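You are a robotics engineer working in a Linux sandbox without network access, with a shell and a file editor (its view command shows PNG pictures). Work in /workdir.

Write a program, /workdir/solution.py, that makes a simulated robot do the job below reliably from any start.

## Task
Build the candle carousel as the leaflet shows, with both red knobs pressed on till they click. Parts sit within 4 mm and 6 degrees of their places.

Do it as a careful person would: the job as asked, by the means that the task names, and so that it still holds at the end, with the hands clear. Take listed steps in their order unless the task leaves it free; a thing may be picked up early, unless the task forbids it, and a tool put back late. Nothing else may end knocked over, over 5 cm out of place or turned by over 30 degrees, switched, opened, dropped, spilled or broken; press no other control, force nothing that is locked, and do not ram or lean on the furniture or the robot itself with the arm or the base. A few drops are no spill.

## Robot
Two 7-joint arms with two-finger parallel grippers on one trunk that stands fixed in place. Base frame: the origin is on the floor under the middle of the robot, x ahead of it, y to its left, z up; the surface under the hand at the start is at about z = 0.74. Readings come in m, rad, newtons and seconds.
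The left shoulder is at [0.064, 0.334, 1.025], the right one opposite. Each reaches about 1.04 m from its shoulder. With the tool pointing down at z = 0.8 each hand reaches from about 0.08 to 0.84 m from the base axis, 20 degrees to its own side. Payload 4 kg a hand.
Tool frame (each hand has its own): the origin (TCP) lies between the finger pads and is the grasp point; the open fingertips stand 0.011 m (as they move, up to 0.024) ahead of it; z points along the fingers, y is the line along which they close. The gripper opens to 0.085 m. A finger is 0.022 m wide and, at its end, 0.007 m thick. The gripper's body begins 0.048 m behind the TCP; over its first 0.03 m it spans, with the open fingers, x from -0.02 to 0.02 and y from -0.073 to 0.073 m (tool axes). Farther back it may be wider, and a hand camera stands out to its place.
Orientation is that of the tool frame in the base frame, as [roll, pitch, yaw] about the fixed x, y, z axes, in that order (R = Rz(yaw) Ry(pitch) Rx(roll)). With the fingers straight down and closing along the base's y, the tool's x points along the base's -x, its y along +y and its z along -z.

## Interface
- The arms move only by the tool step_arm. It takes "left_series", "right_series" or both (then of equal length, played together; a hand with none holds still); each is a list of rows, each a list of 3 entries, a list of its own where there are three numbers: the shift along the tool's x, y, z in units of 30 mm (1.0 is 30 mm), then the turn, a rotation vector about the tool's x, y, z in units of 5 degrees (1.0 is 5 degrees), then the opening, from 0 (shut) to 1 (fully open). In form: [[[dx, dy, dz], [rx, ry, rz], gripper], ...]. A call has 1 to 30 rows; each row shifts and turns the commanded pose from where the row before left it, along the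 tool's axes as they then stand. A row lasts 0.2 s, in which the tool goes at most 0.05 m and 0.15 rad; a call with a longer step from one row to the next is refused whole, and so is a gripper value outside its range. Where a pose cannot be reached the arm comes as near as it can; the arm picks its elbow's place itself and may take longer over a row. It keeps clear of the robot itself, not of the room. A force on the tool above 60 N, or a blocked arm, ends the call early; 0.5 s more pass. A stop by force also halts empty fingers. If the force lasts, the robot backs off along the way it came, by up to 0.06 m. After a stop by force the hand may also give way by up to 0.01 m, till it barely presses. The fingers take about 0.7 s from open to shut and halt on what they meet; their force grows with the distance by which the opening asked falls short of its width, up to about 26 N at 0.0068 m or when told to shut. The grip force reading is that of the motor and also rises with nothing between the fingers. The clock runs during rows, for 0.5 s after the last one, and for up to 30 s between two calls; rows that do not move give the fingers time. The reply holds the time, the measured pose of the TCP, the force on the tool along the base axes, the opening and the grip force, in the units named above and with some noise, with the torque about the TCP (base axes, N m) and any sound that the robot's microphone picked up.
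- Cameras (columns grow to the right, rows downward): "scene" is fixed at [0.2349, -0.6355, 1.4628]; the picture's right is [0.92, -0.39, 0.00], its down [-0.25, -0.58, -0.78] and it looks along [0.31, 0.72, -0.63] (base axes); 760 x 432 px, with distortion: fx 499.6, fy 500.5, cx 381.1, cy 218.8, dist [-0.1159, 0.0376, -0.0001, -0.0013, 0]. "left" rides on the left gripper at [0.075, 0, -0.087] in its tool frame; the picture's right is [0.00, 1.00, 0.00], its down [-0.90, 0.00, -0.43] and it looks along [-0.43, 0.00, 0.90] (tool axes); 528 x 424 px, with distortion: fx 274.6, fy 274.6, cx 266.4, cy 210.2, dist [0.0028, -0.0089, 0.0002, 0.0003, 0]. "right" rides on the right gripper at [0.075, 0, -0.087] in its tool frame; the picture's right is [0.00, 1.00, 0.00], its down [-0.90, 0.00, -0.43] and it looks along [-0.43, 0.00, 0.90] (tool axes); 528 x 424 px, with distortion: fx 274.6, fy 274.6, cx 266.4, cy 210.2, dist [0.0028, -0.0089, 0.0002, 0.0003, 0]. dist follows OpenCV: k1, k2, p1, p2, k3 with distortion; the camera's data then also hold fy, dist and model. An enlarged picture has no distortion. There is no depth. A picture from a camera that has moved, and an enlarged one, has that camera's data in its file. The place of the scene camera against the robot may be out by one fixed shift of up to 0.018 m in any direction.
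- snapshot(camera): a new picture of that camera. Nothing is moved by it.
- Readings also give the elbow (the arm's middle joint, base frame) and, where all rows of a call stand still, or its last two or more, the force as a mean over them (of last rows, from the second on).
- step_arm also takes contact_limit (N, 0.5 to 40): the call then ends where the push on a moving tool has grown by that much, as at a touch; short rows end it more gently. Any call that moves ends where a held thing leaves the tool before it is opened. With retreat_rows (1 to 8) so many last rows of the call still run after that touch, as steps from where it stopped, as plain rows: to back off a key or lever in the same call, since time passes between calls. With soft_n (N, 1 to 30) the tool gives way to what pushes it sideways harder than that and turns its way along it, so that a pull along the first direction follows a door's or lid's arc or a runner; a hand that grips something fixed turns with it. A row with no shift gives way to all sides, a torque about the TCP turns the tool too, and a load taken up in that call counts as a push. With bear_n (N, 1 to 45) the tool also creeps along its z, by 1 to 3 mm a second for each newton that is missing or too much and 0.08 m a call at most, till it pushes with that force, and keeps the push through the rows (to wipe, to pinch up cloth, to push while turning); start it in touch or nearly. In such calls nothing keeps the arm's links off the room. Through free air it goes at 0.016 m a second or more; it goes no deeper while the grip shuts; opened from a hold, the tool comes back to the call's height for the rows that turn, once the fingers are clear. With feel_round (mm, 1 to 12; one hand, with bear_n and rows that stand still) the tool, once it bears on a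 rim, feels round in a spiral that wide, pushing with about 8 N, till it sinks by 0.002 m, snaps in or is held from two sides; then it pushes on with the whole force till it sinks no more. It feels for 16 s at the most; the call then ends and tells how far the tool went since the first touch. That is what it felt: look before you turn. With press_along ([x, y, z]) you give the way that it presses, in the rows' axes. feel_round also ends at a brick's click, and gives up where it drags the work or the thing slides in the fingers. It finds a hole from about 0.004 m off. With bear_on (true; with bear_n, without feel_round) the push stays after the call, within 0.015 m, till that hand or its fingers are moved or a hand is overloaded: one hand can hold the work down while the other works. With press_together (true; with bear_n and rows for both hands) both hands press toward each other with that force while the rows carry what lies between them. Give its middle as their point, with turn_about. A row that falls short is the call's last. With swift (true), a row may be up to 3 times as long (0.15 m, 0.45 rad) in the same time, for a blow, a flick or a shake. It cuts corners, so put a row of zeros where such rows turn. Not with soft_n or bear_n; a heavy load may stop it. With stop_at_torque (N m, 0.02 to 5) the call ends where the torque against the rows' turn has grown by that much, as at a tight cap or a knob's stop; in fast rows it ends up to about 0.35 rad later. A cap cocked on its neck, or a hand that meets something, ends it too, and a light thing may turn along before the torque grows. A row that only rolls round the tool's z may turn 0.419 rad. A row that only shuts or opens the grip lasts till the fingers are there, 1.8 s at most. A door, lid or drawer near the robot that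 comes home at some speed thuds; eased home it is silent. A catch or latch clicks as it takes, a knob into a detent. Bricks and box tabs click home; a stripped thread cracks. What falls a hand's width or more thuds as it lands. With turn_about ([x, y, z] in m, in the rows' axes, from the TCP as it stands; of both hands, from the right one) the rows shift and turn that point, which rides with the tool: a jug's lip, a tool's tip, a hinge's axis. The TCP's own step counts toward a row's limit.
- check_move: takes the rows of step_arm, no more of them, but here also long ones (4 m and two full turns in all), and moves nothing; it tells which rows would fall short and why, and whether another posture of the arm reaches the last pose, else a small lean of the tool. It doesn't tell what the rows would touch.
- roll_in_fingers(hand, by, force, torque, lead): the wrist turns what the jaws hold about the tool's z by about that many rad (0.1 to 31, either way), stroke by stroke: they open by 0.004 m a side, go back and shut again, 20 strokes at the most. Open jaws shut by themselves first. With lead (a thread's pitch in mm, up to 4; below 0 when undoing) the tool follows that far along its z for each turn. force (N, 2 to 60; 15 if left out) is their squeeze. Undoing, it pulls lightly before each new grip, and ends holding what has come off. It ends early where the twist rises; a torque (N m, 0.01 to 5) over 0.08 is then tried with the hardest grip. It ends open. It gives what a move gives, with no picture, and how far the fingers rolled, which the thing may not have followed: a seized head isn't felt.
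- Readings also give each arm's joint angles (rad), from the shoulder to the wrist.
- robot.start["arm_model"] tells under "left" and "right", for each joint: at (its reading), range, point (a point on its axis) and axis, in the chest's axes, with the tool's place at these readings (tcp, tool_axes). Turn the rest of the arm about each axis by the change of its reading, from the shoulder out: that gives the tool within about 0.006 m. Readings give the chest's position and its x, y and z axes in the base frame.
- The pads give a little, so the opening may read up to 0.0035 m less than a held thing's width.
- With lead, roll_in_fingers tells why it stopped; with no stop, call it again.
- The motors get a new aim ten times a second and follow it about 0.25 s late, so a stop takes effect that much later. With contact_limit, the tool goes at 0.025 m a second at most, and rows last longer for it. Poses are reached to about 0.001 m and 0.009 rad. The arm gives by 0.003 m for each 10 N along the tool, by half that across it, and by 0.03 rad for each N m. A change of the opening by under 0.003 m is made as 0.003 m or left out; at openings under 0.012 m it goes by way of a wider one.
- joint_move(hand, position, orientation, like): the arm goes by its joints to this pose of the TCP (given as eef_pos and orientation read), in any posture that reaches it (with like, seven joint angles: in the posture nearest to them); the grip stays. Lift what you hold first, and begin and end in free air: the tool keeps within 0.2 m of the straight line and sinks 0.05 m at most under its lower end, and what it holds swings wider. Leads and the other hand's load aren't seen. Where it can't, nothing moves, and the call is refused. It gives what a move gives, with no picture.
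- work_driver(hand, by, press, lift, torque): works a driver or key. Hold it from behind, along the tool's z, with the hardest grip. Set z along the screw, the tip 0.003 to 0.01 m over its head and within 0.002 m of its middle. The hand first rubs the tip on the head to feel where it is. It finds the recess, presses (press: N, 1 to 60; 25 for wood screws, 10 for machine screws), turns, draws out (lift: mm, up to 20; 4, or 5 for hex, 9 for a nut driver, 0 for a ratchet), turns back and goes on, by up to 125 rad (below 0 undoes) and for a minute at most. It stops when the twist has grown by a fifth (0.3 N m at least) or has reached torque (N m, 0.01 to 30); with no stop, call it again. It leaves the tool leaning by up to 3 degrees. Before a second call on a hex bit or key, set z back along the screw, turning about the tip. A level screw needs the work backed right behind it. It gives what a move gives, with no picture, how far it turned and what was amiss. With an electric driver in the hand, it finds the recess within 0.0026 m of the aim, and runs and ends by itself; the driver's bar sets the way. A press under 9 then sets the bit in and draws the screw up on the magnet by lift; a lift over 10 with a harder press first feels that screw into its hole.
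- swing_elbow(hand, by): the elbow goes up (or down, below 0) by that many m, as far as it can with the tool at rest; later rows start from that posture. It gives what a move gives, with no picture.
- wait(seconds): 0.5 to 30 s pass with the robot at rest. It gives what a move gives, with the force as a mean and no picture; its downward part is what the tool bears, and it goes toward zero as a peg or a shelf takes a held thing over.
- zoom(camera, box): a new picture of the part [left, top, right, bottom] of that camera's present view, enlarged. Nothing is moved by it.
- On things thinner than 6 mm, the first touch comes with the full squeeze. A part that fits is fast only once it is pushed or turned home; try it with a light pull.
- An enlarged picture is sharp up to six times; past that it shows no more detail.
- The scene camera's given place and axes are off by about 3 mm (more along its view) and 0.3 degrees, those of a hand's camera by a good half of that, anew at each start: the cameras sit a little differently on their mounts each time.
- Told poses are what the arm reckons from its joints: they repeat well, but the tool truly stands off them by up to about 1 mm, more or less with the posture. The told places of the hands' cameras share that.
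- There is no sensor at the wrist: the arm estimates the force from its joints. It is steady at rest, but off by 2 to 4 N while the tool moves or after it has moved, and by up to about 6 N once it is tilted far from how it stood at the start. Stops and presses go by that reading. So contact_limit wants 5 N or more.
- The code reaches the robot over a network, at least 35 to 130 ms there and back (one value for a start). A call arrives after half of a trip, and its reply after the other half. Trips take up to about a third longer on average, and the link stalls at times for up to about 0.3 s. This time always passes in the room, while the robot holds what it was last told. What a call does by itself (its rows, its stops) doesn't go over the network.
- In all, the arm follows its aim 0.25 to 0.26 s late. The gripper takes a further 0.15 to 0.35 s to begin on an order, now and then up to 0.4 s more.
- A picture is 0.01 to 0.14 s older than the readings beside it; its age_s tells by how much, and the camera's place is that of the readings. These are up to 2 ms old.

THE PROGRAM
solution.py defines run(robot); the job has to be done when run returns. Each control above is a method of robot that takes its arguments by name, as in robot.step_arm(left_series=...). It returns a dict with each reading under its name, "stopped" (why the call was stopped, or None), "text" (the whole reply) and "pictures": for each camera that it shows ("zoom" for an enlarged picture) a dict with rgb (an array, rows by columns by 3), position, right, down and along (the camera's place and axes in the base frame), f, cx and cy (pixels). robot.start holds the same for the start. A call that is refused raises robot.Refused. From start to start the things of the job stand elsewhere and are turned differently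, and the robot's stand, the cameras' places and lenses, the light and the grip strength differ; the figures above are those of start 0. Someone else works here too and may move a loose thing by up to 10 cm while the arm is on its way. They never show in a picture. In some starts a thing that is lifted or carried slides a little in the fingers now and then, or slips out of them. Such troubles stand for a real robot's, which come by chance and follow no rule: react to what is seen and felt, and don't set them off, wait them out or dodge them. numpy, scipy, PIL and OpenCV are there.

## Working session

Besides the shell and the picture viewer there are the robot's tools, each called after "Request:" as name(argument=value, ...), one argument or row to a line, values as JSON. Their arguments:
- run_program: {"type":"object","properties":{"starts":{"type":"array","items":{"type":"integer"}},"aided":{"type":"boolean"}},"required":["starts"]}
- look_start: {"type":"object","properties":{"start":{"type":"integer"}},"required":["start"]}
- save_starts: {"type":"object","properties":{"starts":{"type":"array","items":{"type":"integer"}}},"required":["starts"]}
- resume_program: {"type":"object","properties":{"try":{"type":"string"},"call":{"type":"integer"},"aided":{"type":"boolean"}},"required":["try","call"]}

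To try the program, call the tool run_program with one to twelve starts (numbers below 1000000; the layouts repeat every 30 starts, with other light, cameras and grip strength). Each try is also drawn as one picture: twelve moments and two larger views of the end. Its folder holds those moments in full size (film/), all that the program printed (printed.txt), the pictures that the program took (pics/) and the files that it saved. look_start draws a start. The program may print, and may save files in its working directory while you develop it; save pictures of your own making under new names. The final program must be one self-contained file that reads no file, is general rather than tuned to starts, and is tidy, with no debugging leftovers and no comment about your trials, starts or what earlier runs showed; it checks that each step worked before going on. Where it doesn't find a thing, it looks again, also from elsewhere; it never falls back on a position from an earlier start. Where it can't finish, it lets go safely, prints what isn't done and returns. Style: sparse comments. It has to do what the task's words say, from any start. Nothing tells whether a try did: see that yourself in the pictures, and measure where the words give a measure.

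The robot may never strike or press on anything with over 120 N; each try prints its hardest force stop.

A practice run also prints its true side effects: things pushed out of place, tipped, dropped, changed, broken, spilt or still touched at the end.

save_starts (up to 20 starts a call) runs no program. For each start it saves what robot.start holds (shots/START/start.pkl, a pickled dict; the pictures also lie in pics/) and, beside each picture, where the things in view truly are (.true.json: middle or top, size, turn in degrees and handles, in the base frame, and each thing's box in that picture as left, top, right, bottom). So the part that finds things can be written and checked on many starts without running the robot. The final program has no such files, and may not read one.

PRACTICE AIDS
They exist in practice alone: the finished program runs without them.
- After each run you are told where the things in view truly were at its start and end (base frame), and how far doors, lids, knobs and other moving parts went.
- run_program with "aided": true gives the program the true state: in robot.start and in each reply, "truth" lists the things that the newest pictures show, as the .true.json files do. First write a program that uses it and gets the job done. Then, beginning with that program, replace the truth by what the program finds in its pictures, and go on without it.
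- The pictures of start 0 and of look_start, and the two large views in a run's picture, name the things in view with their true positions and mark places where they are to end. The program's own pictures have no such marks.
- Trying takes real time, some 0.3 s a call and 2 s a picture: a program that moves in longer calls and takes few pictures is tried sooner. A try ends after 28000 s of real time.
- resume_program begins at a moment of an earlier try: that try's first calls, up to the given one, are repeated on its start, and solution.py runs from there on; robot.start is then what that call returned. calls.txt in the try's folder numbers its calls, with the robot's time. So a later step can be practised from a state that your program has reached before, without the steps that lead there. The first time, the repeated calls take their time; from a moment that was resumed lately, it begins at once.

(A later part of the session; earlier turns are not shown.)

```bash
cd /workdir && cat mk.sh && wc -l src/*.py dev/hooks.py && cat src/a_geom.py src/b_arm.py
```

```text
#!/bin/bash
cd /workdir
if [ "$1" = final ]; then cat src/*.py > solution.py; else cat src/*.py dev/hooks.py > solution.py; fi
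python3 -m py_compile solution.py && python3 -m pyflakes solution.py 2>/dev/null | grep -v redefinition | head
   127 src/a_geom.py
   226 src/b_arm.py
   189 src/c_models.py
   238 src/d_vision.py
   250 src/e_find.py
   212 src/f_plan.py
   269 src/g_place.py
   186 src/h_handle.py
   216 src/i_build.py
   155 dev/hooks.py
  2068 total
"""Builds the candle carousel: turntable, figures, tealights, pillars, bridge, knobs, fan."""
import math
import re
from collections import Counter, namedtuple
from contextlib import suppress
from functools import cached_property, lru_cache

import cv2
import numpy as np
from scipy.ndimage import uniform_filter
from scipy.optimize import least_squares
from scipy.spatial import cKDTree
from scipy.spatial.transform import Rotation
from scipy.special import expit

MM = 0.001
DEG = math.pi / 180
TABLE = 0.74
LEAFLETS_X, LEAFLETS_TOP = 0.775, 1.01
UP = np.array([0.0, 0.0, 1.0])


class Trouble(Exception):
    """A step did not work; it may be tried again."""


class Lost(Trouble):
    """Something is not where it was thought to be."""


# ---------------------------------------------------------------- geometry

def rot(v):
    return cv2.Rodrigues(np.asarray(v, float))[0]


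def rotvec(R):
    return Rotation.from_matrix(R).as_rotvec()


def rot_y(a):
    c, s = math.cos(a), math.sin(a)
    return np.array([[c, 0, s], [0, 1, 0], [-s, 0, c]])


def rot_z(a):
    c, s = math.cos(a), math.sin(a)
    return np.array([[c, -s, 0], [s, c, 0], [0, 0, 1]])


def frame(p=(0, 0, 0), R=None):
    T = np.eye(4)
    T[:3, 3] = p
    if R is not None:
        T[:3, :3] = R
    return T


def inverse(T):
    return np.linalg.inv(T)


def apply(T, P):
    return np.asarray(P, float) @ T[:3, :3].T + T[:3, 3]


def shifted(T, d):
    return frame(T[:3, 3] + d, T[:3, :3])


def turned(T, R, about):
    return frame(about + R @ (T[:3, 3] - about), R @ T[:3, :3])


def norm(v):
    return float(np.linalg.norm(v))


def unit(v):
    return v / np.maximum(np.linalg.norm(v, axis=-1, keepdims=True), 1e-12)


def wrap(a, period=2 * math.pi):
    return (a + period / 2) % period - period / 2


def heading(v):
    return math.atan2(v[1], v[0])


def level(a):
    return np.array([math.cos(a), math.sin(a), 0.0])


def angle(a, b):
    return math.acos(np.clip(unit(a) @ unit(b), -1, 1))


def swing(a, b):
    """The least rotation that takes direction a to b."""
    axis = np.cross(a, b)
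    return rot(unit(axis if norm(axis) > 1e-9 else np.cross(a, [0.6, 0.8, 0.0])) * angle(a, b))


def pointing(azimuth, tilt):
    """Tool axes with the hand camera behind the fingers as seen along azimuth, fingers leaning that way by tilt."""
    return rot_z(azimuth) @ rot_y(-tilt) @ np.diag([-1.0, 1.0, -1.0])


def between(A, B, t):
    R = A[:3, :3] @ rot(rotvec(A[:3, :3].T @ B[:3, :3]) * t)
    return frame(A[:3, 3] + t * (B[:3, 3] - A[:3, 3]), R)


def gap(A, B):
    return norm(A[:3, 3] - B[:3, 3]), norm(rotvec(A[:3, :3].T @ B[:3, :3]))


def path_through(poses, step, turn):
    out = []
    for A, B in zip(poses, poses[1:]):
        d, a = gap(A, B)
        n = max(1, math.ceil(max(d / step, a / turn)))
        out += [between(A, B, (i + 1) / n) for i in range(n)]
    return out


# ---------------------------------------------------------------- arms

UPPER_ARM, FOREARM, WRIST = 0.421, 0.314, 0.31
SIDE = {"left": 1, "right": -1}
JOINT_SIGNS = {"left": np.array([-1, 1, 1, 1, 1, 1, 1]), "right": np.array([1, 1, -1, 1, -1, 1, -1])}
JOINT_LOW = np.array([-2.5, -0.05, -3.05, 0.15, -2.5, 0.0, -3.05])
JOINT_HIGH = np.array([2.5, 2.2, 3.05, 2.53, 2.5, 2.04, 3.05])
FULL_OPENING = 0.085
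CAMERA_MOUNT = frame([0.075, 0, -0.087], np.array([[0, -0.903, -0.43], [1, 0, 0], [0, -0.43, 0.903]]))


def fingertip(opening):
    return -0.033 + math.sqrt(0.057 ** 2 - (opening / 2 - 0.0063) ** 2)


@lru_cache(64)
def hand_boxes(opening):
    """Rows of (low corner, high corner) in the tool frame; the first six are the fingers."""
    w, t = opening / 2 / MM, fingertip(opening) / MM
    boxes = []
    for x, inner, outer, back, front in ((11, w, w + 7, t - 7, t), (11, w, w + 14, t - 39, t - 6),
                                         (18, w - 2, w + 31, -50, t - 39)):
        boxes += [[-x, inner, back, x, outer, front], [-x, -outer, back, x, -inner, front]]
    boxes += [[-20, -73, -103, 20, 73, -48], [-39, -24, -330, 39, 24, -101], [-28, -39, -330, 28, 39, -101],
              [35, -15, -128, 100, 15, -83], [30, -52, -172, 80, 52, -137], [-58, -22, -123, -28, 22, -84]]
    return np.array(boxes).reshape(-1, 2, 3) * MM


def box_distance(boxes, P):
    """Signed distance of each point (columns) to each box (rows)."""
    d = np.maximum(boxes[:, None, 0] - P, P - boxes[:, None, 1])
    return np.sqrt((np.maximum(d, 0) ** 2).sum(-1)) + np.minimum(d.max(-1), 0)


def boxes_hide(boxes, P, eye):
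    t = (boxes[:, :, None] - P) / (eye - P + 1e-12)
    near, far = t.min(1).max(-1), t.max(1).min(-1)
    return ((near < far) & (far > 0) & (near < 1)).any(0)


def box_corners(boxes):
    pick = np.array([[i, j, k] for i in (0, 1) for j in (0, 1) for k in (0, 1)])
    return boxes[:, pick, np.arange(3)].reshape(-1, 3)


class Arm:
    def __init__(self, robot, name):
        self.robot, self.name = robot, name
        self.shoulder = np.array([0.06, 0.33 * SIDE[name], 1.025])
        self.camera_error, self.offset = np.eye(4), np.zeros(3)
        self.opening = FULL_OPENING
        self.held = self.hold = self.grip = self.table_colour = None
        self.clicked = False
        self.read(robot.start)
        self.commanded = self.pose

    def read(self, reply):
        name = self.name
        axes = Rotation.from_euler("xyz", reply[name + "_orientation"]).as_matrix()
        self.pose = frame(self.offset + reply[name + "_eef_pos"], axes)
        self.width = reply[name + "_width"]
        self.force = np.array(reply[name + "_force"], float)
        self.joints = np.array(reply[name + "_joint angles"], float)
        for sound in re.findall(r"snap|click|pop", " ".join(re.findall(r"heard:.*", reply["text"]))):
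            self.clicked = sound != "pop"
        if self.held and (self.width < self.grip.width / 2 or "left the tool" in reply["text"]):
            self.held = None
        if self.held:
            self.held.pose = self.pose @ self.hold

    def adjust(self, offset):
        self.pose, self.commanded = (shifted(T, offset - self.offset) for T in (self.pose, self.commanded))
        self.offset = offset

    def posture(self, T):
        """Joint angles for a pose with the elbow up, or None where it is out of reach."""
        w = T[:3, 3] - WRIST * T[:3, 2] - self.shoulder
        d = norm(w)
        if not 0.25 < d < UPPER_ARM + FOREARM:
            return None
        bend = math.acos((d * d - UPPER_ARM ** 2 - FOREARM ** 2) / (2 * UPPER_ARM * FOREARM))
        pitch = math.acos(w[2] / d) - math.acos((UPPER_ARM ** 2 - FOREARM ** 2 + d * d) / (2 * d * UPPER_ARM))
        M = (rot_z(heading(w)) @ rot_y(pitch + bend)).T @ T[:3, :3]
        wrist = [math.atan2(M[1, 2], M[0, 2]), math.acos(min(1, max(-1, M[2, 2]))), math.atan2(-M[2, 1], M[2, 0])]
        return np.array([heading(w), pitch, 0, bend] + wrist) * JOINT_SIGNS[self.name]

    def slack(self, T):
        """How far the joints stay from their limits at a pose (rad), and the wrist's roll there."""
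        q = self.posture(T)
        if q is None:
            return -1.0, 0.0
        return float(min((q - JOINT_LOW).min(), (JOINT_HIGH - q).min())), float(q[6])

    def astray(self):
        """Whether the wrist has flipped, or the elbow has wandered from the posture that the plans reckon with."""
        q = self.posture(self.pose)
        return self.joints[5] < 0 or (q is not None and q[5] > 0.8 and abs(self.joints - q)[4:].max() > 0.5)

    def within_reach(self, T):
        """The pose, or the nearest one toward or away from the shoulder that the arm reaches easily."""
        out = level(heading(T[:3, 3] - self.shoulder))
        tries = (shifted(T, side * d * out) for d in np.arange(0, 0.2, 0.015) for side in (-1, 1))
        return next((S for S in tries if self.slack(S)[0] > 0.12), T)

    def sweep(self, A, B):
        """Poses from A to B along which the wrist rolls evenly, so that it never meets its stop."""
        first, last = self.slack(A)[1], self.slack(B)[1]
        lean = rotvec(swing(A[:3, 2], B[:3, 2]))
        count = math.ceil(max(gap(A, B)[0] / 0.02, norm(lean) / 0.12, abs(last - first) / 0.12, 1))
        poses = []
        for t in np.arange(1, count) / count:
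            T = frame(A[:3, 3] + t * (B[:3, 3] - A[:3, 3]), rot(lean * t) @ A[:3, :3])
            poses.append(self.rolled(T, first + t * (last - first) - self.slack(T)[1]))
        return poses + [B]

    def rolled(self, T, by):
        return T @ frame(R=rot_z(by * SIDE[self.name]))

    def rows(self, poses):
        """Rows for step_arm, in the steps of 0.1 mm and 1 mrad that the robot keeps, and the pose after each."""
        T, rows, reached = self.commanded, [], []
        for goal in poses:
            d = np.round(T[:3, :3].T @ (goal[:3, 3] - T[:3, 3]), 4)
            w = np.round(rotvec(T[:3, :3].T @ goal[:3, :3]), 3)
            rows.append([(d / 0.03).tolist(), (w / (5 * DEG)).tolist(), self.opening / FULL_OPENING])
            T = T @ frame(d, rot(w))
            reached.append(T)
        return rows, reached

    def play(self, poses, free=True, **options):
        """Runs through the poses, a row each; returns why it was stopped, if it was."""
        for first in range(0, len(poses), 30):
            rows, reached = self.rows(poses[first:first + 30])
            try:
                reply = self.robot.step_arm(**{self.name + "_series": rows}, **options)
            except self.robot.Refused as refusal:
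                raise Trouble(f"a move was refused: {refusal}")
            self.read(reply)
            self.commanded = reached[-1]
            if reply["stopped"] or (free and gap(self.commanded, self.pose)[0] > 0.02):
                self.commanded = self.pose
                if reply["stopped"]:
                    return reply["stopped"]
        if free:
            self.commanded = between(self.commanded, self.pose, 0.25)
        return None

    def glide(self, poses, step=0.04, turn=0.13, rest=1, **options):
        """Moves through the poses, easing in and out."""
        poses = [self.commanded] + list(poses)
        lengths = [max(d / step, a / turn, 1e-6) for d, a in map(gap, poses, poses[1:])]
        marks = np.concatenate([[0], np.cumsum(lengths)])
        n = math.ceil(marks[-1]) + (2 if marks[-1] > 0.5 else 0)
        pace = np.minimum(1, np.minimum(np.arange(n) + 0.7, n - np.arange(n) - 0.3) / 2.5)
        path = []
        for s in np.cumsum(pace) / pace.sum() * marks[-1]:
            i = min(np.searchsorted(marks, s, "right") - 1, len(lengths) - 1)
            path.append(between(poses[i], poses[i + 1], (s - marks[i]) / lengths[i]))
        return self.play(path + [path[-1]] * rest, **options)

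    def move(self, poses, **options):
        """Glides through free air."""
        load = self.held
        stopped = self.glide(poses, **options)
        if load and not self.held:
            raise Lost(f"the {load.shape.name} has slipped out of the fingers")
        if stopped:
            raise Lost(f"the {self.name} hand was stopped: {stopped}")

    def creep(self, T, limit, step=0.002):
        """Moves slowly to a pose; returns whether something was in the way."""
        path = path_through([self.commanded, T], step, 0.03)
        return self.play(path, free=False, contact_limit=limit) is not None

    def press(self, most=42, travel=4 * MM):
        """Pushes straight down, harder and harder, till there is a click or the hand has sunk by travel."""
        start, aim, unloaded = self.pose, self.commanded, self.force[2]
        for _ in range(24):
            drift = (self.pose - start)[:3, 3]
            if self.clicked or self.force[2] - unloaded > most or drift[2] < -travel:
                break
            T = shifted(self.commanded, -0.6 * drift * [1, 1, 0] - 2 * MM * UP)
            T[:3, :3] = rot(0.6 * rotvec(start[:3, :3] @ self.pose[:3, :3].T)) @ T[:3, :3]
            if self.play([between(self.commanded, T, 0.5), T], free=False):
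                break
        self.play(path_through([self.commanded, shifted(aim, (self.pose - start)[2, 3] * UP)], 3 * MM, 1), free=False)

    def jaws(self, opening):
        self.opening = min(opening, FULL_OPENING)
        for _ in range(3):
            if not self.play([self.commanded], free=False):
                break

    def raise_elbow(self):
        self.read(self.robot.swing_elbow(hand=self.name, by=0.3))
        self.commanded = self.pose

    def take_posture(self, T):
        orientation = Rotation.from_matrix(T[:3, :3]).as_euler("xyz")
        with suppress(self.robot.Refused):
            self.read(self.robot.joint_move(hand=self.name, position=(T[:3, 3] - self.offset).tolist(),
                                            orientation=orientation.tolist(), like=self.posture(T).tolist()))
            self.commanded = self.pose

    def viewpoint(self, target, distance, azimuth, tilt):
        """The tool pose that centres a point in the hand camera."""
        R = pointing(azimuth, tilt)
        return frame(target - R @ apply(CAMERA_MOUNT, [0, 0, distance]), R)

    def tile(self, low, high):
        """An enlarged picture of a part of the view, given in shares of its width and height."""
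        size = np.array(self.robot.start["pictures"][self.name]["rgb"].shape[1::-1])
        box = [int(round(v)) for v in (*(low * size), *(high * size))]
        return View(self.robot.zoom(camera=self.name, box=box)["pictures"]["zoom"], self)

    def picture(self, points):
        """An enlarged picture that takes in the points."""
        lens = self.robot.start["pictures"][self.name]
        P = apply(inverse(self.pose @ CAMERA_MOUNT), points)
        uv = lens["f"] * P[:, :2] / np.maximum(P[:, 2:], 0.02) + [lens["cx"], lens["cy"]]
        uv = np.clip(uv / lens["rgb"].shape[1::-1], 0, 1)
        half = max(np.ptp(uv, axis=0).max(), 1 / 6) / 2
        middle = np.clip((uv.min(0) + uv.max(0)) / 2, half, 1 - half)
        return self.tile(middle - half, middle + half)
```

```bash
cd /workdir && cat src/f_plan.py
```

```text
# ---------------------------------------------------------------- planning

class Grip:
    """How a part is held and seated, in mm: where the pads touch, how low they may reach, how wide it is there,
    how far it goes into its seat, how far above the seat it is let go and how far the jaws aim inside its width."""

    def __init__(self, height, floor, width, entry, drop=0.0, period=15, squeeze=85.0):
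        self.height, self.floor, self.width = height * MM, floor * MM, width * MM
        self.entry, self.drop, self.squeeze = entry * MM, drop * MM, squeeze * MM
        self.spins = np.arange(0, 360, period) * DEG


GRIPS = {TURNTABLE: Grip(168, 148, 6, 13), SNOWMAN: Grip(19, 9.5, 27, 6.5, 0.5, 360), TREE: Grip(27, 18, 24, 6.5, 0.5),
         TEALIGHT: Grip(12, 5.5, 38, 6, 2, squeeze=3.5), PILLAR: Grip(127, 113, 19, 13), BRIDGE: Grip(5, 1.2, 22, 51, 0.5, 180),
         KNOB: Grip(10, 2.5, 22, 10, 2), FAN: Grip(40, 32.5, 17.8, 17, 0, 45), BLOCK: Grip(12, 3, 60, 0)}
AZIMUTHS = np.arange(0, 360, 15) * DEG
HANDLES = {BRIDGE: (-0.04, 0.04), BLOCK: (-0.09, -0.045, 0, 0.045, 0.09)}
# Heights and widths (mm) at which a fallen part can be pinched.
PINCHES = {TURNTABLE: [(75, 6), (120, 6)], SNOWMAN: [(19, 27), (40, 21)], TREE: [(27, 24), (13, 29)], TEALIGHT: [(9, 37.5)],
           PILLAR: [(19, 19), (74, 16), (127, 19)], KNOB: [(10, 22)]}
Hold = namedtuple("Hold", "pose width opening cost")
Move = namedtuple("Move", "cost arm hold goal")


def has_fallen(part):
    return part.shape in PINCHES and part.pose[2, 2] < (0.7 if part.shape is TURNTABLE else 0.9)


def is_down(part):
    """Whether a part has fallen over and can be stood up on the table."""
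    return has_fallen(part) and part.shape not in (TURNTABLE, PILLAR)


def headroom(height, opening, rise):
    """How far the fingertips may pass a point at a height above a floor; rise: the upward share of the tool's axes."""
    return (height - 1.2 * MM - 11 * MM * abs(rise[0]) - (opening / 2 + 7 * MM) * abs(rise[1])) / -rise[2]


def holds(part):
    """The holds, with tool poses in the part's frame, by which it can be picked up as it rests and then be seated."""
    grip, up = GRIPS[part.shape], part.pose[2, :3]
    opening = max(grip.width + 13 * MM, 28 * MM)
    if part.shape in HANDLES:
        places = [(a, x) for a in (0, math.pi) for x in HANDLES[part.shape]]
    else:
        places = [(a + (heading(up) if up[2] < 0.999 else 0), 0) for a in AZIMUTHS]
    for tilt in np.array([-45, -35, -25, -15, 0, 15, 25, 35, 45]) * DEG:
        shift = np.clip(10 * math.sin(tilt), -5, 5) * MM
        seated = (grip.height - grip.floor - 11 * MM * abs(math.sin(tilt)) + shift * math.sin(tilt)) / math.cos(tilt)
        for azimuth, x in places:
            R, contact = pointing(azimuth, tilt), np.array([x, 0, grip.height])
            rise = up @ R
            if rise[2] < -0.6 and abs(rise[1]) < 0.6:
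                depth = min(headroom(apply(part.pose, contact)[2] - TABLE - shift * rise[0], opening, rise), seated, 18 * MM)
                if depth > 2 * MM:
                    yield Hold(frame(contact - R @ [shift, 0, fingertip(grip.width) - depth], R), grip.width, opening, 0.0)


def pinches(part):
    """The holds on a fallen part: across its axis at several heights, or end to end."""
    up, floor, length = part.pose[2, :3], max(TABLE, part.points[:, 2].min()), part.shape.edges[:, 2].max()
    ways = [(height * MM, width * MM, pointing(0, tilt * DEG), shift * MM, 0.0) for height, width in PINCHES[part.shape]
            for tilt in range(-180, 180, 15) for shift in (-4, 0, 4)]
    if length < 0.07:
        ways += [(length / 2, length, pointing(0, math.pi / 2) @ rot_z(side * math.pi / 2), 0, 0.5) for side in (-1, 1)]
    for height, width, axes, shift, cost in ways:
        for R in (rot_z(heading(up) + azimuth) @ axes for azimuth in AZIMUTHS):
            rise, opening = up @ R, width + 9 * MM
            if rise[2] < -0.6 and abs(rise[1]) < 0.52:
                most = min(headroom(part.at(height)[2] - floor - shift * rise[0], opening, rise), 12 * MM)
                for depth in [most] * int(most > 2 * MM) + [3 * MM] * int(most > 5 * MM):
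                    yield Hold(frame(height * UP - R @ [shift, 0, fingertip(width) - depth], R), width, opening,
                               cost + abs(rise[1]) + 0.1 * abs(shift) / MM + 2 * MM / depth)


def attitudes(part, righted):
    """Ways to set a part down: much as it rests now or, if righted, a step nearer to upright."""
    shape, up = part.shape, part.pose[2, :3]
    if shape is PILLAR or (has_fallen(part) and up[2] < (-0.5 if righted else 0.7)):
        rolls = math.pi - heading(up) + (AZIMUTHS[::2] if up[2] < -0.8 else np.zeros(1))
        turns = [rot_y(LYING[shape] * DEG) @ rot_z(roll) for roll in rolls]
    elif shape is TURNTABLE:
        turns = [part.pose[:3, :3]]
    else:
        return [rot_z(a - math.pi / 2) for a in (AZIMUTHS if righted else GRIPS[shape].spins)]
    return [rot_z(a) @ R for a in AZIMUTHS[::2] for R in turns]


def standing(shape, R, spot):
    """The pose of a shape that touches the table, turned by R, with its middle over a spot."""
    x, y = (spot - R[:, 2] * shape.middle)[:2]
    return frame([x, y, TABLE - (shape.edges[:, :3] @ R[2]).min()], R)


def backed(T, distance):
    """A tool pose drawn back upward, within the plane between the fingers."""
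    return shifted(T, distance * unit(UP - T[2, 1] * T[:3, 1]))


class Room:
    """What a hand and its load must keep clear of: the things, the table, the leaflets, the wall and the idle hand."""

    def __init__(self, things, wall):
        ridge = np.linspace([LEAFLETS_X, -0.7, LEAFLETS_TOP], [LEAFLETS_X, 0.9, LEAFLETS_TOP], 160)
        self.points, self.wall = np.vstack([ridge] + [thing.points for thing in things]), wall
        self.tree = cKDTree(self.points)
        self.costs = {}

    def bounds(self, arm, P):
        x, y, z = P.T
        idle = np.maximum.reduce([x - 0.57, y * SIDE[arm.name] + 0.36, 0.98 - z])
        return np.minimum.reduce([z - TABLE, np.maximum(LEAFLETS_X - x, z - LEAFLETS_TOP), self.wall - y, idle])

    @staticmethod
    def above_table(T, opening):
        return (hand_boxes(opening) * T[2, :3]).min(1).sum(1).min() + T[2, 3] > TABLE + 0.8 * MM

    def clearance(self, arm, T, opening):
        """The least distance of the fingers and of the rest of the hand from anything."""
        boxes = hand_boxes(opening)
        P = apply(inverse(T), self.points)
        P = P[(abs(P - [0.02, 0, -0.15]) < [0.115, 0.11, 0.21]).all(1)]
        d = self.bounds(arm, apply(T, box_corners(boxes))).reshape(-1, 8).min(1)
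        if len(P):
            d = np.minimum(d, box_distance(boxes, P).min(1))
        return d[:6].min(), d[6:].min()

    def crowding(self, arm, T, opening):
        """The cost of coming down to a pose; infinite where the hand would touch something."""
        key = arm.name, opening, (T.round(4) + 0.0).tobytes()
        if key not in self.costs:
            cost = 0.0
            for height, least in ((0, 0.8 * MM), (0.02, 2 * MM), (0.05, 3 * MM), (0.09, 3 * MM), (0.2, 3 * MM)):
                fingers, body = self.clearance(arm, backed(T, height), opening)
                if fingers < least or body < 5 * MM:
                    cost = math.inf
                    break
                cost = max(cost, max(0, 1 - body / 0.03) ** 2 + (max(0, 1 - fingers / 0.01) ** 2 if height else 0))
            self.costs[key] = cost
        return self.costs[key]

    def leeway(self, arm, T, load):
        least = min(self.clearance(arm, T, arm.opening if load is None else arm.width))
        if load is not None:
            P = apply(T, load)
            least = min(least, self.bounds(arm, P).min(), self.tree.query(P, distance_upper_bound=0.03)[0].min())
        return least

    def route(self, arm, goal, lowest, load=None):
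        """Legs that lead up, across and down to the goal; load: points of what is held, in the tool frame."""
        start = arm.commanded
        ends = [(T[:2, 3], min(2 * MM, self.leeway(arm, T, load) - MM)) for T in (start, goal)]

        def passable(path):
            return all(arm.slack(T)[0] > 0.03 and self.leeway(arm, T, load) >
                       min(14 * MM, *(margin + 0.4 * norm(T[:2, 3] - end) for end, margin in ends)) for T in path)
        for height in np.arange(lowest, max(lowest, 1.12) + MM, 0.02):
            A, B = (arm.within_reach(shifted(T, max(0, height - T[2, 3]) * UP)) for T in (start, goal))
            if passable(path_through([start, A], 0.02, 0.1) + path_through([goal, B], 0.02, 0.1)):
                direct = arm.sweep(A, B)
                for detour in (0, 0.07, 0.14):
                    bulge = detour * np.sin(np.linspace(0, math.pi, len(direct) + 1)[1:])
                    across = [shifted(T, [-out, 0, 0]) for T, out in zip(direct, bulge)]
                    if passable(across):
                        return [A], across, [goal]
        raise Trouble(f"the {arm.name} hand finds no free way")


def strain(arm, T):
    """The cost of working at a pose near the arm's limits, and the wrist's roll there."""
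    slack, roll = arm.slack(T)
    if slack > 0.12:
        slack = min(slack, arm.slack(backed(T, 0.07))[0])
    return (max(0, 1.4 - 3 * slack) ** 2 if slack > 0.12 else math.inf), roll


def cheapest(options, complaint):
    """The rest of the option whose first entry, its cost, is least."""
    cost, *rest = min(options, key=lambda option: option[0], default=(math.inf,))
    if cost == math.inf:
        raise Trouble(complaint)
    return rest


def plan(arms, part, goals, room, ways=None, tolls=0.0, tried=()):
    """The easiest way to take a part to one of the goal poses with a single grasp, or None.

    tolls: a cost for each goal; tried: moves that have failed and are better not repeated."""
    options, efforts, tolls = [], {}, tolls + np.zeros(len(goals))
    for hold in (pinches if has_fallen(part) else holds)(part) if ways is None else ways:
        for arm in arms:
            effort, roll = strain(arm, part.pose @ hold.pose)
            if effort < math.inf and room.above_table(part.pose @ hold.pose, hold.opening):
                effort += sum(0.7 for move in tried if arm is move.arm and gap(hold.pose, move.hold.pose)[1] < 0.5)
                for index, T in enumerate(np.array(goals) @ hold.pose):
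                    key = arm.name, (T.round(4) + 0.0).tobytes()
                    if key not in efforts:
                        efforts[key] = strain(arm, T) if room.above_table(T, hold.opening) else (math.inf, 0)
                    if efforts[key][0] < math.inf:
                        lean = (math.acos(min(1, -T[2, 2])) / (40 * DEG)) ** 2 + 0.7 * (T[2, 0] > 0.2)
                        cost = hold.cost + 0.4 * lean + effort + efforts[key][0] + 0.08 * abs(efforts[key][1] - roll)
                        options.append(Move(cost + tolls[index], arm, hold, index))
    best = Move(math.inf, None, None, None)
    for cost, arm, hold, index in sorted(options, key=lambda move: move.cost):
        for pose in (part.pose, goals[index]):
            if cost < best.cost:
                cost += room.crowding(arm, pose @ hold.pose, hold.opening)
        if cost < best.cost:
            best = Move(cost, arm, hold, index)
    return best if best.arm else None
```

```bash
cd /workdir && cat src/g_place.py src/h_handle.py
```

```text
# ---------------------------------------------------------------- the workplace

KIT = (FAN, BLOCK, TURNTABLE, PILLAR, PILLAR, BRIDGE, TEALIGHT, TEALIGHT, SNOWMAN, TREE, KNOB, KNOB)
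BLOCK_HOLES = {TURNTABLE: (-0.06, 0.06), PILLAR: (-0.09, -0.03, 0.03, 0.09)}
TABLE_WIDTH, CRUISE = 1.2, 1.0
FLOOR, UNSEEN = Thing(Shape("table", 0), np.eye(4)), frame([0, 0, -1])


def surround(point, radius):
    return point + radius * np.vstack([np.eye(3), -np.eye(3)])


def square(point, radius):
    return point[0] - radius, point[0] + radius, point[1] - radius, point[1] + radius


class Workplace:
    """Knows where the things are, keeps that up to date and moves the hands among them."""

    def __init__(self, robot):
        self.robot = robot
        self.arms = [Arm(robot, name) for name in SIDE]
        self.loose, self.built, self.fast, self.ruled_out = [], [], [], []
        self.turntable = None
        self.edge, self.block_moved = 0.62, False

    @property
    def base(self):
        return self.built[0]

    def others(self, *things):
        return [thing for thing in self.built + self.loose if thing not in things]

    def parts(self, shape):
        return [thing for thing in self.loose if thing.shape is shape]

    def riders(self):
        """The turntable and what stands on it."""
        disc = self.turntable.at(DISC_TOP)
        return [self.turntable] + [thing for thing in self.others(self.turntable)
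                                   if norm(thing.middle - disc) < 0.055 and thing.middle[2] > disc[2]]

    def room(self, *without):
        return Room(self.others(*without), self.edge - 0.025)

    @staticmethod
    def parking(arm):
        return frame([0.43, 0.46 * SIDE[arm.name], 1.03], pointing(math.pi, 0))

    def ready(self):
        """Brings the elbows up and the hands to their parking places."""
        for arm in self.arms:
            high = frame([max(arm.pose[0, 3], 0.48), arm.pose[1, 3], 1.04], arm.pose[:3, :3])
            arm.glide([high] + [arm.rolled(high, -arm.joints[6] * share) for share in (0.25, 0.5)])
            arm.raise_elbow()
            arm.glide(arm.sweep(arm.commanded, self.parking(arm)))

    def park(self, arm):
        if max(gap(arm.commanded, self.parking(arm))) > 0.03:
            self.straighten(arm)
            self.drive(arm, self.parking(arm))

    def straighten(self, arm):
        """Restores a posture that has gone astray, high above the table."""
        if arm.astray():
            T = frame([0.45, 0.33 * SIDE[arm.name], 1.08], pointing(math.pi, 0))
            with suppress(Trouble):
                self.drive(arm, T)
            if arm.pose[2, 3] > 1.04:
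                arm.take_posture(T)

    def drive(self, arm, goal, part=None):
        load = None if part is None else apply(inverse(arm.pose), part.points[::3])
        legs = self.room(part).route(arm, goal, CRUISE if part is None else arm.commanded[2, 3], load)
        for leg, tolerance in zip(legs, ([0.03, 0.2], [0.015, 0.1], [0.006, 0.05])):
            if len(leg) > 1 or max(gap(arm.commanded, leg[0])) > MM:
                arm.move(leg, step=0.04 if part is None else 0.03)
            if (np.array(gap(arm.pose, leg[-1])) > tolerance).any():
                raise Trouble(f"the {arm.name} hand falls short of its place")

    def travel(self, arm, goal, part=None):
        self.park(self.arms[1 - self.arms.index(arm)])
        if part is None:
            self.straighten(arm)
        self.drive(arm, goal, part)

    def overview(self, x=0.53, tilt=-10 * DEG, places=(0.42, 0.14)):
        views = []
        for arm in sorted(self.arms, key=lambda a: -gap(a.commanded, self.parking(a))[0]):
            arm.opening = FULL_OPENING
            for y in places:
                self.travel(arm, arm.within_reach(frame([x, y * SIDE[arm.name], 1.07], pointing(math.pi, tilt))))
                views += [arm.tile((left, 0), (left + 0.625, 0.625)) for left in (0, 0.375)]
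        return views

    def read_table(self, views):
        """Takes the table's colour in each camera and finds its left edge, where the wall stands."""
        grid = np.mgrid[0.42:0.75:0.01, -0.33:0.9:0.005, TABLE:1].transpose(1, 2, 3, 0)[:, :, 0]
        inner = grid[grid[..., 1] < 0.55]
        for arm in self.arms:
            tones = [view.sample(view.logs, inner[view.sees(inner)]) for view in views if view.arm is arm]
            arm.table_colour = np.median(np.vstack(tones), axis=0)
        shown = sum(view.sample(view.clear, grid).sum(0) for view in views)
        bare = sum(view.sample(view.clear * view.colours[..., BARE], grid).sum(0) for view in views)
        self.edge = max(0.6, grid[0, bare > 0.5 * shown + 1, 1].max(initial=0))

    def locate(self, shape, views, others, area=None, fallen=False):
        """Searches for a shape as it is laid out or, if it may have fallen, in any pose. Returns it and how sure that is."""
        area = area or (0.402, LEAFLETS_X - 0.01, self.edge - TABLE_WIDTH, self.edge)
        hints = [frame(apply(block.pose, [x, 0, BLOCK_TOP - SOCKET]))
                 for block in others if block.shape is BLOCK for x in BLOCK_HOLES.get(shape, ())]
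        laid = search(shape, views, others, area, hints, self.ruled_out)
        tumbled = rummage(shape, views, others, area, self.ruled_out) if fallen else laid
        return tumbled if tumbled[1] > laid[1] + 0.05 else laid

    def spot(self, shape, views, others, area=None):
        found, sure = self.locate(shape, views, others, area)
        return found if sure > SURE_FROM_AFAR.get(shape, SURE) else None

    def hunt(self, shape, views, others):
        """Follows a few leads to a part that may have fallen, and checks each from close by."""
        for _ in range(3):
            lead = self.locate(shape, views, others, fallen=True)[0]
            if lead is None:
                break
            found, sure = self.locate(shape, self.circle(lead), others, square(lead.middle, 0.06), True)
            if sure > SURE:
                return found
            self.ruled_out.append(lead)
        return None

    def first_survey(self):
        views = self.overview()
        self.read_table(views)
        base = self.spot(BASE, views, [])
        if base is None:
            views += self.overview(0.6, 0.0, (0.3, 0.0))
            base = self.spot(BASE, views, [])
        if base is None:
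            raise Trouble("the base is not seen")
        self.built, self.loose = [base], []
        for arm in self.arms[::-1]:
            base.pose = calibrate(arm, self.circle(base, arm), base)
        self.loose = [Thing(shape, UNSEEN) for shape in KIT]
        self.turntable = self.parts(TURNTABLE)[0]
        self.find_loose(views, False)

    def circle(self, thing, arm=None):
        """Pictures of a thing from all round."""
        middle, views = thing.middle, []
        arm = arm or min(self.arms, key=lambda a: norm(a.shoulder - middle))
        arm.opening, ahead = FULL_OPENING, heading(middle - arm.shoulder)
        for azimuth, tilt, distance in ((180, -25, 0.33), (100, 5, 0.29), (40, 25, 0.34), (-40, 25, 0.34), (-100, 5, 0.29)):
            T = arm.viewpoint(middle, distance, ahead + SIDE[arm.name] * azimuth * DEG, tilt * DEG)
            with suppress(Trouble):
                self.travel(arm, arm.within_reach(shifted(T, max(0, CRUISE - T[2, 3]) * UP)))
                views.append(arm.picture(np.vstack([thing.points, surround(middle, 0.055)])))
        return views

    def survey(self):
        """Looks over the table and round the carousel, and finds again whatever has moved."""
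        views = self.overview()
        if self.track(views, self.loose) < 0.4:
            base = self.spot(BASE, views, [])
            if base is None:
                raise Lost("the base is not seen")
            self.shift(self.built, base.pose @ inverse(self.base.pose))
        close = self.circle(self.base)
        self.track(close, self.loose)
        if self.turntable in self.built:
            riders = [thing for thing in self.riders() if thing in self.built]
            self.shift(riders, best_spin(riders, close, self.others(*riders), 2 * math.pi, 6 * DEG))
            self.read_spin(close)
        views += close
        self.find_loose(views, True)
        for part in self.built[1:]:
            if part not in self.fast and recheck(part, close, self.others(part), SEATED)[1] < 0.5:
                found = self.hunt(part.shape, views, self.others(part))
                if found and apart(found, part) > 6 * MM:
                    part.pose = found.pose
                    self.loosen(part)

    def loosen(self, part):
        self.built.remove(part)
        self.loose.append(part)

    def find_loose(self, views, after_mishap):
        """Finds the loose things, taking further views from elsewhere while one is missing."""
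        missing = []
        for thing in self.loose:
            found, support = recheck(thing, views, self.others(thing))
            if support > 0.65 and not coincides(found, self.others(thing)):
                thing.pose = found.pose
            else:
                missing.append(thing)
        for further in (None, (0.6, 0.0, (0.3, 0.0)), (0.45, -30 * DEG, (0.5, 0.25))):
            if further and any(thing.shape is not BLOCK for thing in missing):
                views += self.overview(*further)
            for thing in list(missing):
                find = self.hunt if (after_mishap or further) and thing.shape is not BLOCK else self.spot
                found = find(thing.shape, views, self.others(*missing))
                if found:
                    thing.pose = found.pose
                    missing.remove(thing)
        for thing in missing:
            thing.pose = UNSEEN
        self.ruled_out = []

    @staticmethod
    def shift(things, D):
        for thing in things:
            thing.pose = D @ thing.pose

    def track(self, views, others):
        """Fits all that is built to the views; returns the share of its outline that they bear out."""
        self.shift(self.built, frame((TABLE - self.base.pose[2, 3]) * UP))
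        fits = [fit(self.built, views, (3, 3, 1, 0.001, 0.001, 2), others=others, spread=2.5 * MM)]
        if fits[0][1] < 0.7:
            fits.append(align(self.built, views, (7, 7, 1, 0.001, 0.001, 4), self.base.pose, others))
        D, support = max(fits, key=lambda f: f[1])
        if support > 0.4:
            self.shift(self.built, D)
        return support

    def read_spin(self, views):
        """Fits the turn of the seated turntable to the views; returns how well they bear it out."""
        riders = self.riders()
        D, support = fit(riders, views, (1, 1, 1, 0.001, 0.001, 8), others=self.others(*riders), spread=3 * MM)
        if support > 0.4:
            self.shift(riders, turned(np.eye(4), rot_z(heading(D[:3, 0])), self.turntable.at(0)))
        return support

    def look_down(self, thing, point, height):
        """A picture of a thing from straight above one of its points."""
        room, options = self.room(), []
        for arm in self.arms:
            for R in (pointing(azimuth, tilt * DEG) for azimuth in AZIMUTHS[::2] for tilt in (-25, -10, 5)):
                T = frame(point + height * UP - R @ CAMERA_MOUNT[:3, 3], R)
                effort, roll = strain(arm, T)
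                if effort < math.inf:
                    options.append((effort + room.crowding(arm, T, FULL_OPENING) + 0.05 * abs(roll - arm.joints[6])
                                    + gap(arm.commanded, T)[0], arm, T))
        arm, T = cheapest(options, f"the {thing.shape.name} cannot be seen from above")
        arm.opening = FULL_OPENING
        self.travel(arm, T)
        return self.confirm(arm, thing)

    def confirm(self, arm, thing, give=None):
        """Checks in a close picture that a thing is where it was thought to be, and corrects its pose."""
        view = arm.picture(np.vstack([thing.points, surround(thing.middle, 0.035)]))
        found, support = recheck(thing, [view], self.others(thing), give, 0.9 if give else 0.6)
        if support < 0.6 or coincides(found, self.others(thing)):
            near = thing in self.loose and self.look_round(arm, thing)
            raise (Trouble if near else Lost)(f"the {thing.shape.name} is not where it was expected")
        thing.pose = found.pose
        return view

    def look_round(self, arm, thing):
        """Draws back and looks for a thing near the place where it was missed; returns whether it is found."""
        spot = np.append(thing.middle[:2], TABLE)
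        T = arm.viewpoint(spot, 0.38, heading(-arm.commanded[:3, 0]), -10 * DEG)
        arm.opening = FULL_OPENING
        self.travel(arm, arm.within_reach(shifted(T, min(0, 1.08 - T[2, 3]) * UP)))
        view = arm.picture(surround(spot, 0.16))
        found = self.spot(thing.shape, [view], self.others(thing), square(spot, 0.12))
        thing.pose = found.pose if found else UNSEEN
        return found is not None


# ---------------------------------------------------------------- handling

TOUCH = 7
MISSES = np.array([[0, 0], [0, 0], [1.5, 0], [-1.5, 0], [0, 1.5], [0, -1.5]]) * MM


class Handler(Workplace):
    """Picks parts up and sets them down."""

    def above(self, part, T):
        """A grasping pose drawn back till the fingers are clear of the part."""
        return backed(T, part.points[:, 2].max() - T[2, 3] + 0.042)

    def grasp(self, arm, part, hold):
        expected = part.pose @ hold.pose
        arm.grip, arm.opening = hold, hold.opening
        self.travel(arm, self.above(part, expected))
        if part in self.loose:
            self.confirm(arm, part)
        T = part.pose @ hold.pose
        if gap(T, expected)[0] > 5 * MM and self.room(part).crowding(arm, T, arm.opening) == math.inf:
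            raise Trouble(f"the {part.shape.name} has moved")
        arm.move([self.above(part, T)])
        if arm.creep(backed(T, 6 * MM), TOUCH, 5 * MM) or arm.creep(T, TOUCH):
            if gap(arm.pose, T)[0] > 3 * MM:
                self.let_go(arm, part)
                raise Lost(f"something is in the way of the fingers at the {part.shape.name}")
            arm.move([backed(arm.pose, 1.2 * MM)])
        arm.jaws(max(0.0, hold.width - GRIPS[part.shape].squeeze))
        if not max(hold.width - 4.5 * MM, 3 * MM) < arm.width < hold.width + 3 * MM:
            self.let_go(arm, part)
            raise Lost(f"the fingers missed the {part.shape.name}")
        contact = apply(inverse(arm.pose), part.at(hold.pose[2, 3]))
        part.pose = shifted(part.pose, -contact[1] * arm.pose[:3, 1])
        arm.held, arm.hold = part, inverse(arm.pose) @ part.pose

    def let_go(self, arm, part):
        arm.held = None
        arm.jaws(arm.grip.opening)
        arm.glide([backed(arm.commanded, 0.012)], step=0.01, rest=0)
        arm.glide([self.above(part, arm.commanded)], step=0.02)

    def measure(self, arm, carrier, seat):
        """Finds in one picture how the held part sits in the fingers and where its seat is."""
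        part = arm.held
        view = arm.picture(np.vstack([part.points, surround(seat[:3, 3], 0.065)]))
        others = self.others(part)
        pads = frame(apply(arm.pose, [0, 0, fingertip(arm.width) - 8 * MM]), arm.pose[:3, :3])
        best = part, 0.0
        for slid in (None, (2, 0.5, 3, 0.5, 4, 2), (4, 0.5, 7, 0.5, 10, 3)):
            found = part.moved(guess([part], [view], slid, pads, others)) if slid else part
            for spread in (2.5 * MM, MM):
                D, support = fit([found], [view], (1.5, 0.7, 1.5, 0.5, 2, 1.5), pads, others, spread)
                found = found.moved(D)
            if support > best[1] + 0.05:
                best = found, support
            if best[1] > 0.75:
                break
        if best[1] > 0.35:
            part.pose = unspun(best[0], part).pose
            arm.hold = inverse(arm.pose) @ part.pose
        if carrier in self.built and self.track([view], self.loose) < 0.4:
            raise Lost("the carousel is not where it was")
        if carrier.shape is TURNTABLE:
            riders = [thing for thing in self.riders() if thing is not part]
            self.shift(riders, fit(riders, [view], (0.5, 0.5, 0.7, 0.3, 0.3, 4), others=self.others(*riders))[0])

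    def lower(self, arm, carrier, local, entry):
        """Brings the held part over its seat on the carrier and lowers it in."""
        part = arm.held
        grip = GRIPS[part.shape]

        def aim(height):
            return shifted(carrier.pose @ local @ inverse(arm.hold), height * UP)
        self.travel(arm, aim(entry + 0.022), part)
        self.measure(arm, carrier, carrier.pose @ local)
        for miss in MISSES:
            if arm.slack(aim(0))[0] < 0.03 or min(self.room(part).clearance(arm, aim(grip.drop + 2 * MM), arm.width)) < -MM:
                raise Trouble(f"the {part.shape.name} has slid too far in the fingers")
            arm.move([aim(entry + 7 * MM)], step=0.02)
            self.measure(arm, carrier, carrier.pose @ local)
            forward = unit(arm.pose[:3, 0] * [1, 1, 0])
            aside = miss[0] * forward + miss[1] * np.cross(UP, forward)
            arm.move([shifted(aim(entry + 3 * MM), aside)])
            arm.creep(shifted(aim(grip.drop), aside), TOUCH, 1.5 * MM)
            if not arm.held:
                raise Lost(f"the {part.shape.name} has slipped out of the fingers")
            short = arm.pose[2, 3] - aim(grip.drop)[2, 3]
            if short < (0.5 * entry if part.shape in (KNOB, FAN) else max(2.5 * MM, 0.3 * min(entry, 0.013))) or not entry:
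                return
            arm.move([shifted(arm.commanded, (entry + 4 * MM - short) * UP)], step=0.01)
        raise Trouble(f"the {part.shape.name} does not go into its place")

    def carry(self, part, move, carrier, local, entry):
        arm = move.arm
        self.grasp(arm, part, move.hold)
        origin, arm.clicked = part.pose, False
        try:
            arm.move([backed(arm.commanded, 0.015)], step=0.01, rest=0)
            arm.move([shifted(arm.commanded, 0.02 * UP)], step=0.02)
            self.lower(arm, carrier, local, entry)
        except Trouble:
            if arm.held:
                self.put_back(arm, origin)
            else:
                part.pose = UNSEEN
            raise
        part.pose = carrier.pose @ local
        self.let_go(arm, part)

    def put_back(self, arm, origin):
        """Returns the held part to where it came from or, failing that, sets it on whatever is below."""
        part, T = arm.held, origin @ inverse(arm.hold)
        try:
            self.travel(arm, backed(T, 0.03), part)
        except Trouble:
            T = shifted(arm.commanded, (TABLE - part.points[:, 2].min()) * UP)
        if arm.held:
            arm.creep(T, TOUCH)
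            self.let_go(arm, part)

    def open_spots(self, part):
        """Places on the table with room for a part, the best first."""
        spots = np.mgrid[0.47:0.66:0.02, self.edge - TABLE_WIDTH + 0.12:self.edge - 0.12:0.02, TABLE:1].reshape(3, -1).T
        radius = np.linalg.norm(part.points - part.middle, axis=1).max()
        space = cKDTree(self.room(part).points[:, :2]).query(spots[:, :2])[0] - min(radius, 0.085)
        merit = np.minimum(space, 0.08) - 0.08 * np.linalg.norm(spots - part.middle, axis=1) - (space < 0.015)
        for _ in range(10):
            if merit.max() > -0.5:
                spot = spots[merit.argmax()]
                merit[np.linalg.norm(spots - spot, axis=1) < 0.07] = -1
                yield spot

    def relay(self, part, righted=False, useful=lambda stood: True):
        """Sets a part down in the open, in a way that is useful. Returns whether it was done."""
        room, lift = self.room(part), GRIPS[part.shape].drop * UP
        for spot in self.open_spots(part):
            stands = [standing(part.shape, R, spot) for R in attitudes(part, righted)]
            while stands:
                move = plan(self.arms, part, [shifted(T, lift) for T in stands], room)
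                if move is None:
                    break
                stand = stands[move.goal]
                if useful(Thing(part.shape, stand)):
                    self.carry(part, move, FLOOR, stand, 0.0)
                    self.confirm(move.arm, part)
                    return True
                stands = [T for T in stands if angle(T[:3, 2], stand[:3, 2]) > 0.1]
        return False

    def takeable(self, part, room):
        return plan(self.arms, part, [part.pose], room)

    def make_room(self, part):
        """Moves a neighbour that hems a part in. Returns whether it was done."""
        for other in sorted(self.loose, key=lambda thing: apart(thing, part))[1:4]:
            if other.shape not in (BLOCK, *BLOCK_HOLES) and self.takeable(part, self.room(part, other)):
                if self.relay(other, useful=lambda stood: apart(stood, part) > apart(other, part) + 0.05):
                    return True
        return not self.block_moved and self.slide_block(part)

    def slide_block(self, part):
        """Slides the block and what stands in it a few centimetres, to where it frees a part."""
        block = self.parts(BLOCK)[0]
        group = [block] + [thing for thing in self.loose if thing.shape in BLOCK_HOLES and thing.pose[2, 2] > 0.99
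                           and (abs(apply(inverse(block.pose), thing.at(0))) < [0.11, 0.02, 0.02]).all()]
        rest, options = self.room(*group), []
        for step in (frame(0.04 * level(a)) for a in AZIMUTHS[::2]):
            swept = np.vstack([apply(between(np.eye(4), step, share), block.points) for share in (0.5, 1)])
            if rest.tree.query(swept)[0].min() > 6 * MM and swept[:, 0].max() < LEAFLETS_X - 0.015:
                after = Room(self.others(part, *group) + [thing.moved(step) for thing in group], rest.wall)
                moves = self.takeable(part, after), plan(self.arms, block, [step @ block.pose], self.room(block))
                if all(moves):
                    options.append((moves[0].cost + moves[1].cost, step, moves[1]))
        if not options:
            return False
        _, step, move = min(options, key=lambda option: option[0])
        self.grasp(move.arm, block, move.hold)
        move.arm.held, self.block_moved = None, True
        move.arm.glide([step @ move.arm.commanded], step=0.005)
        self.shift(group, step)
        self.let_go(move.arm, block)
        self.confirm(move.arm, block)
        return True
```

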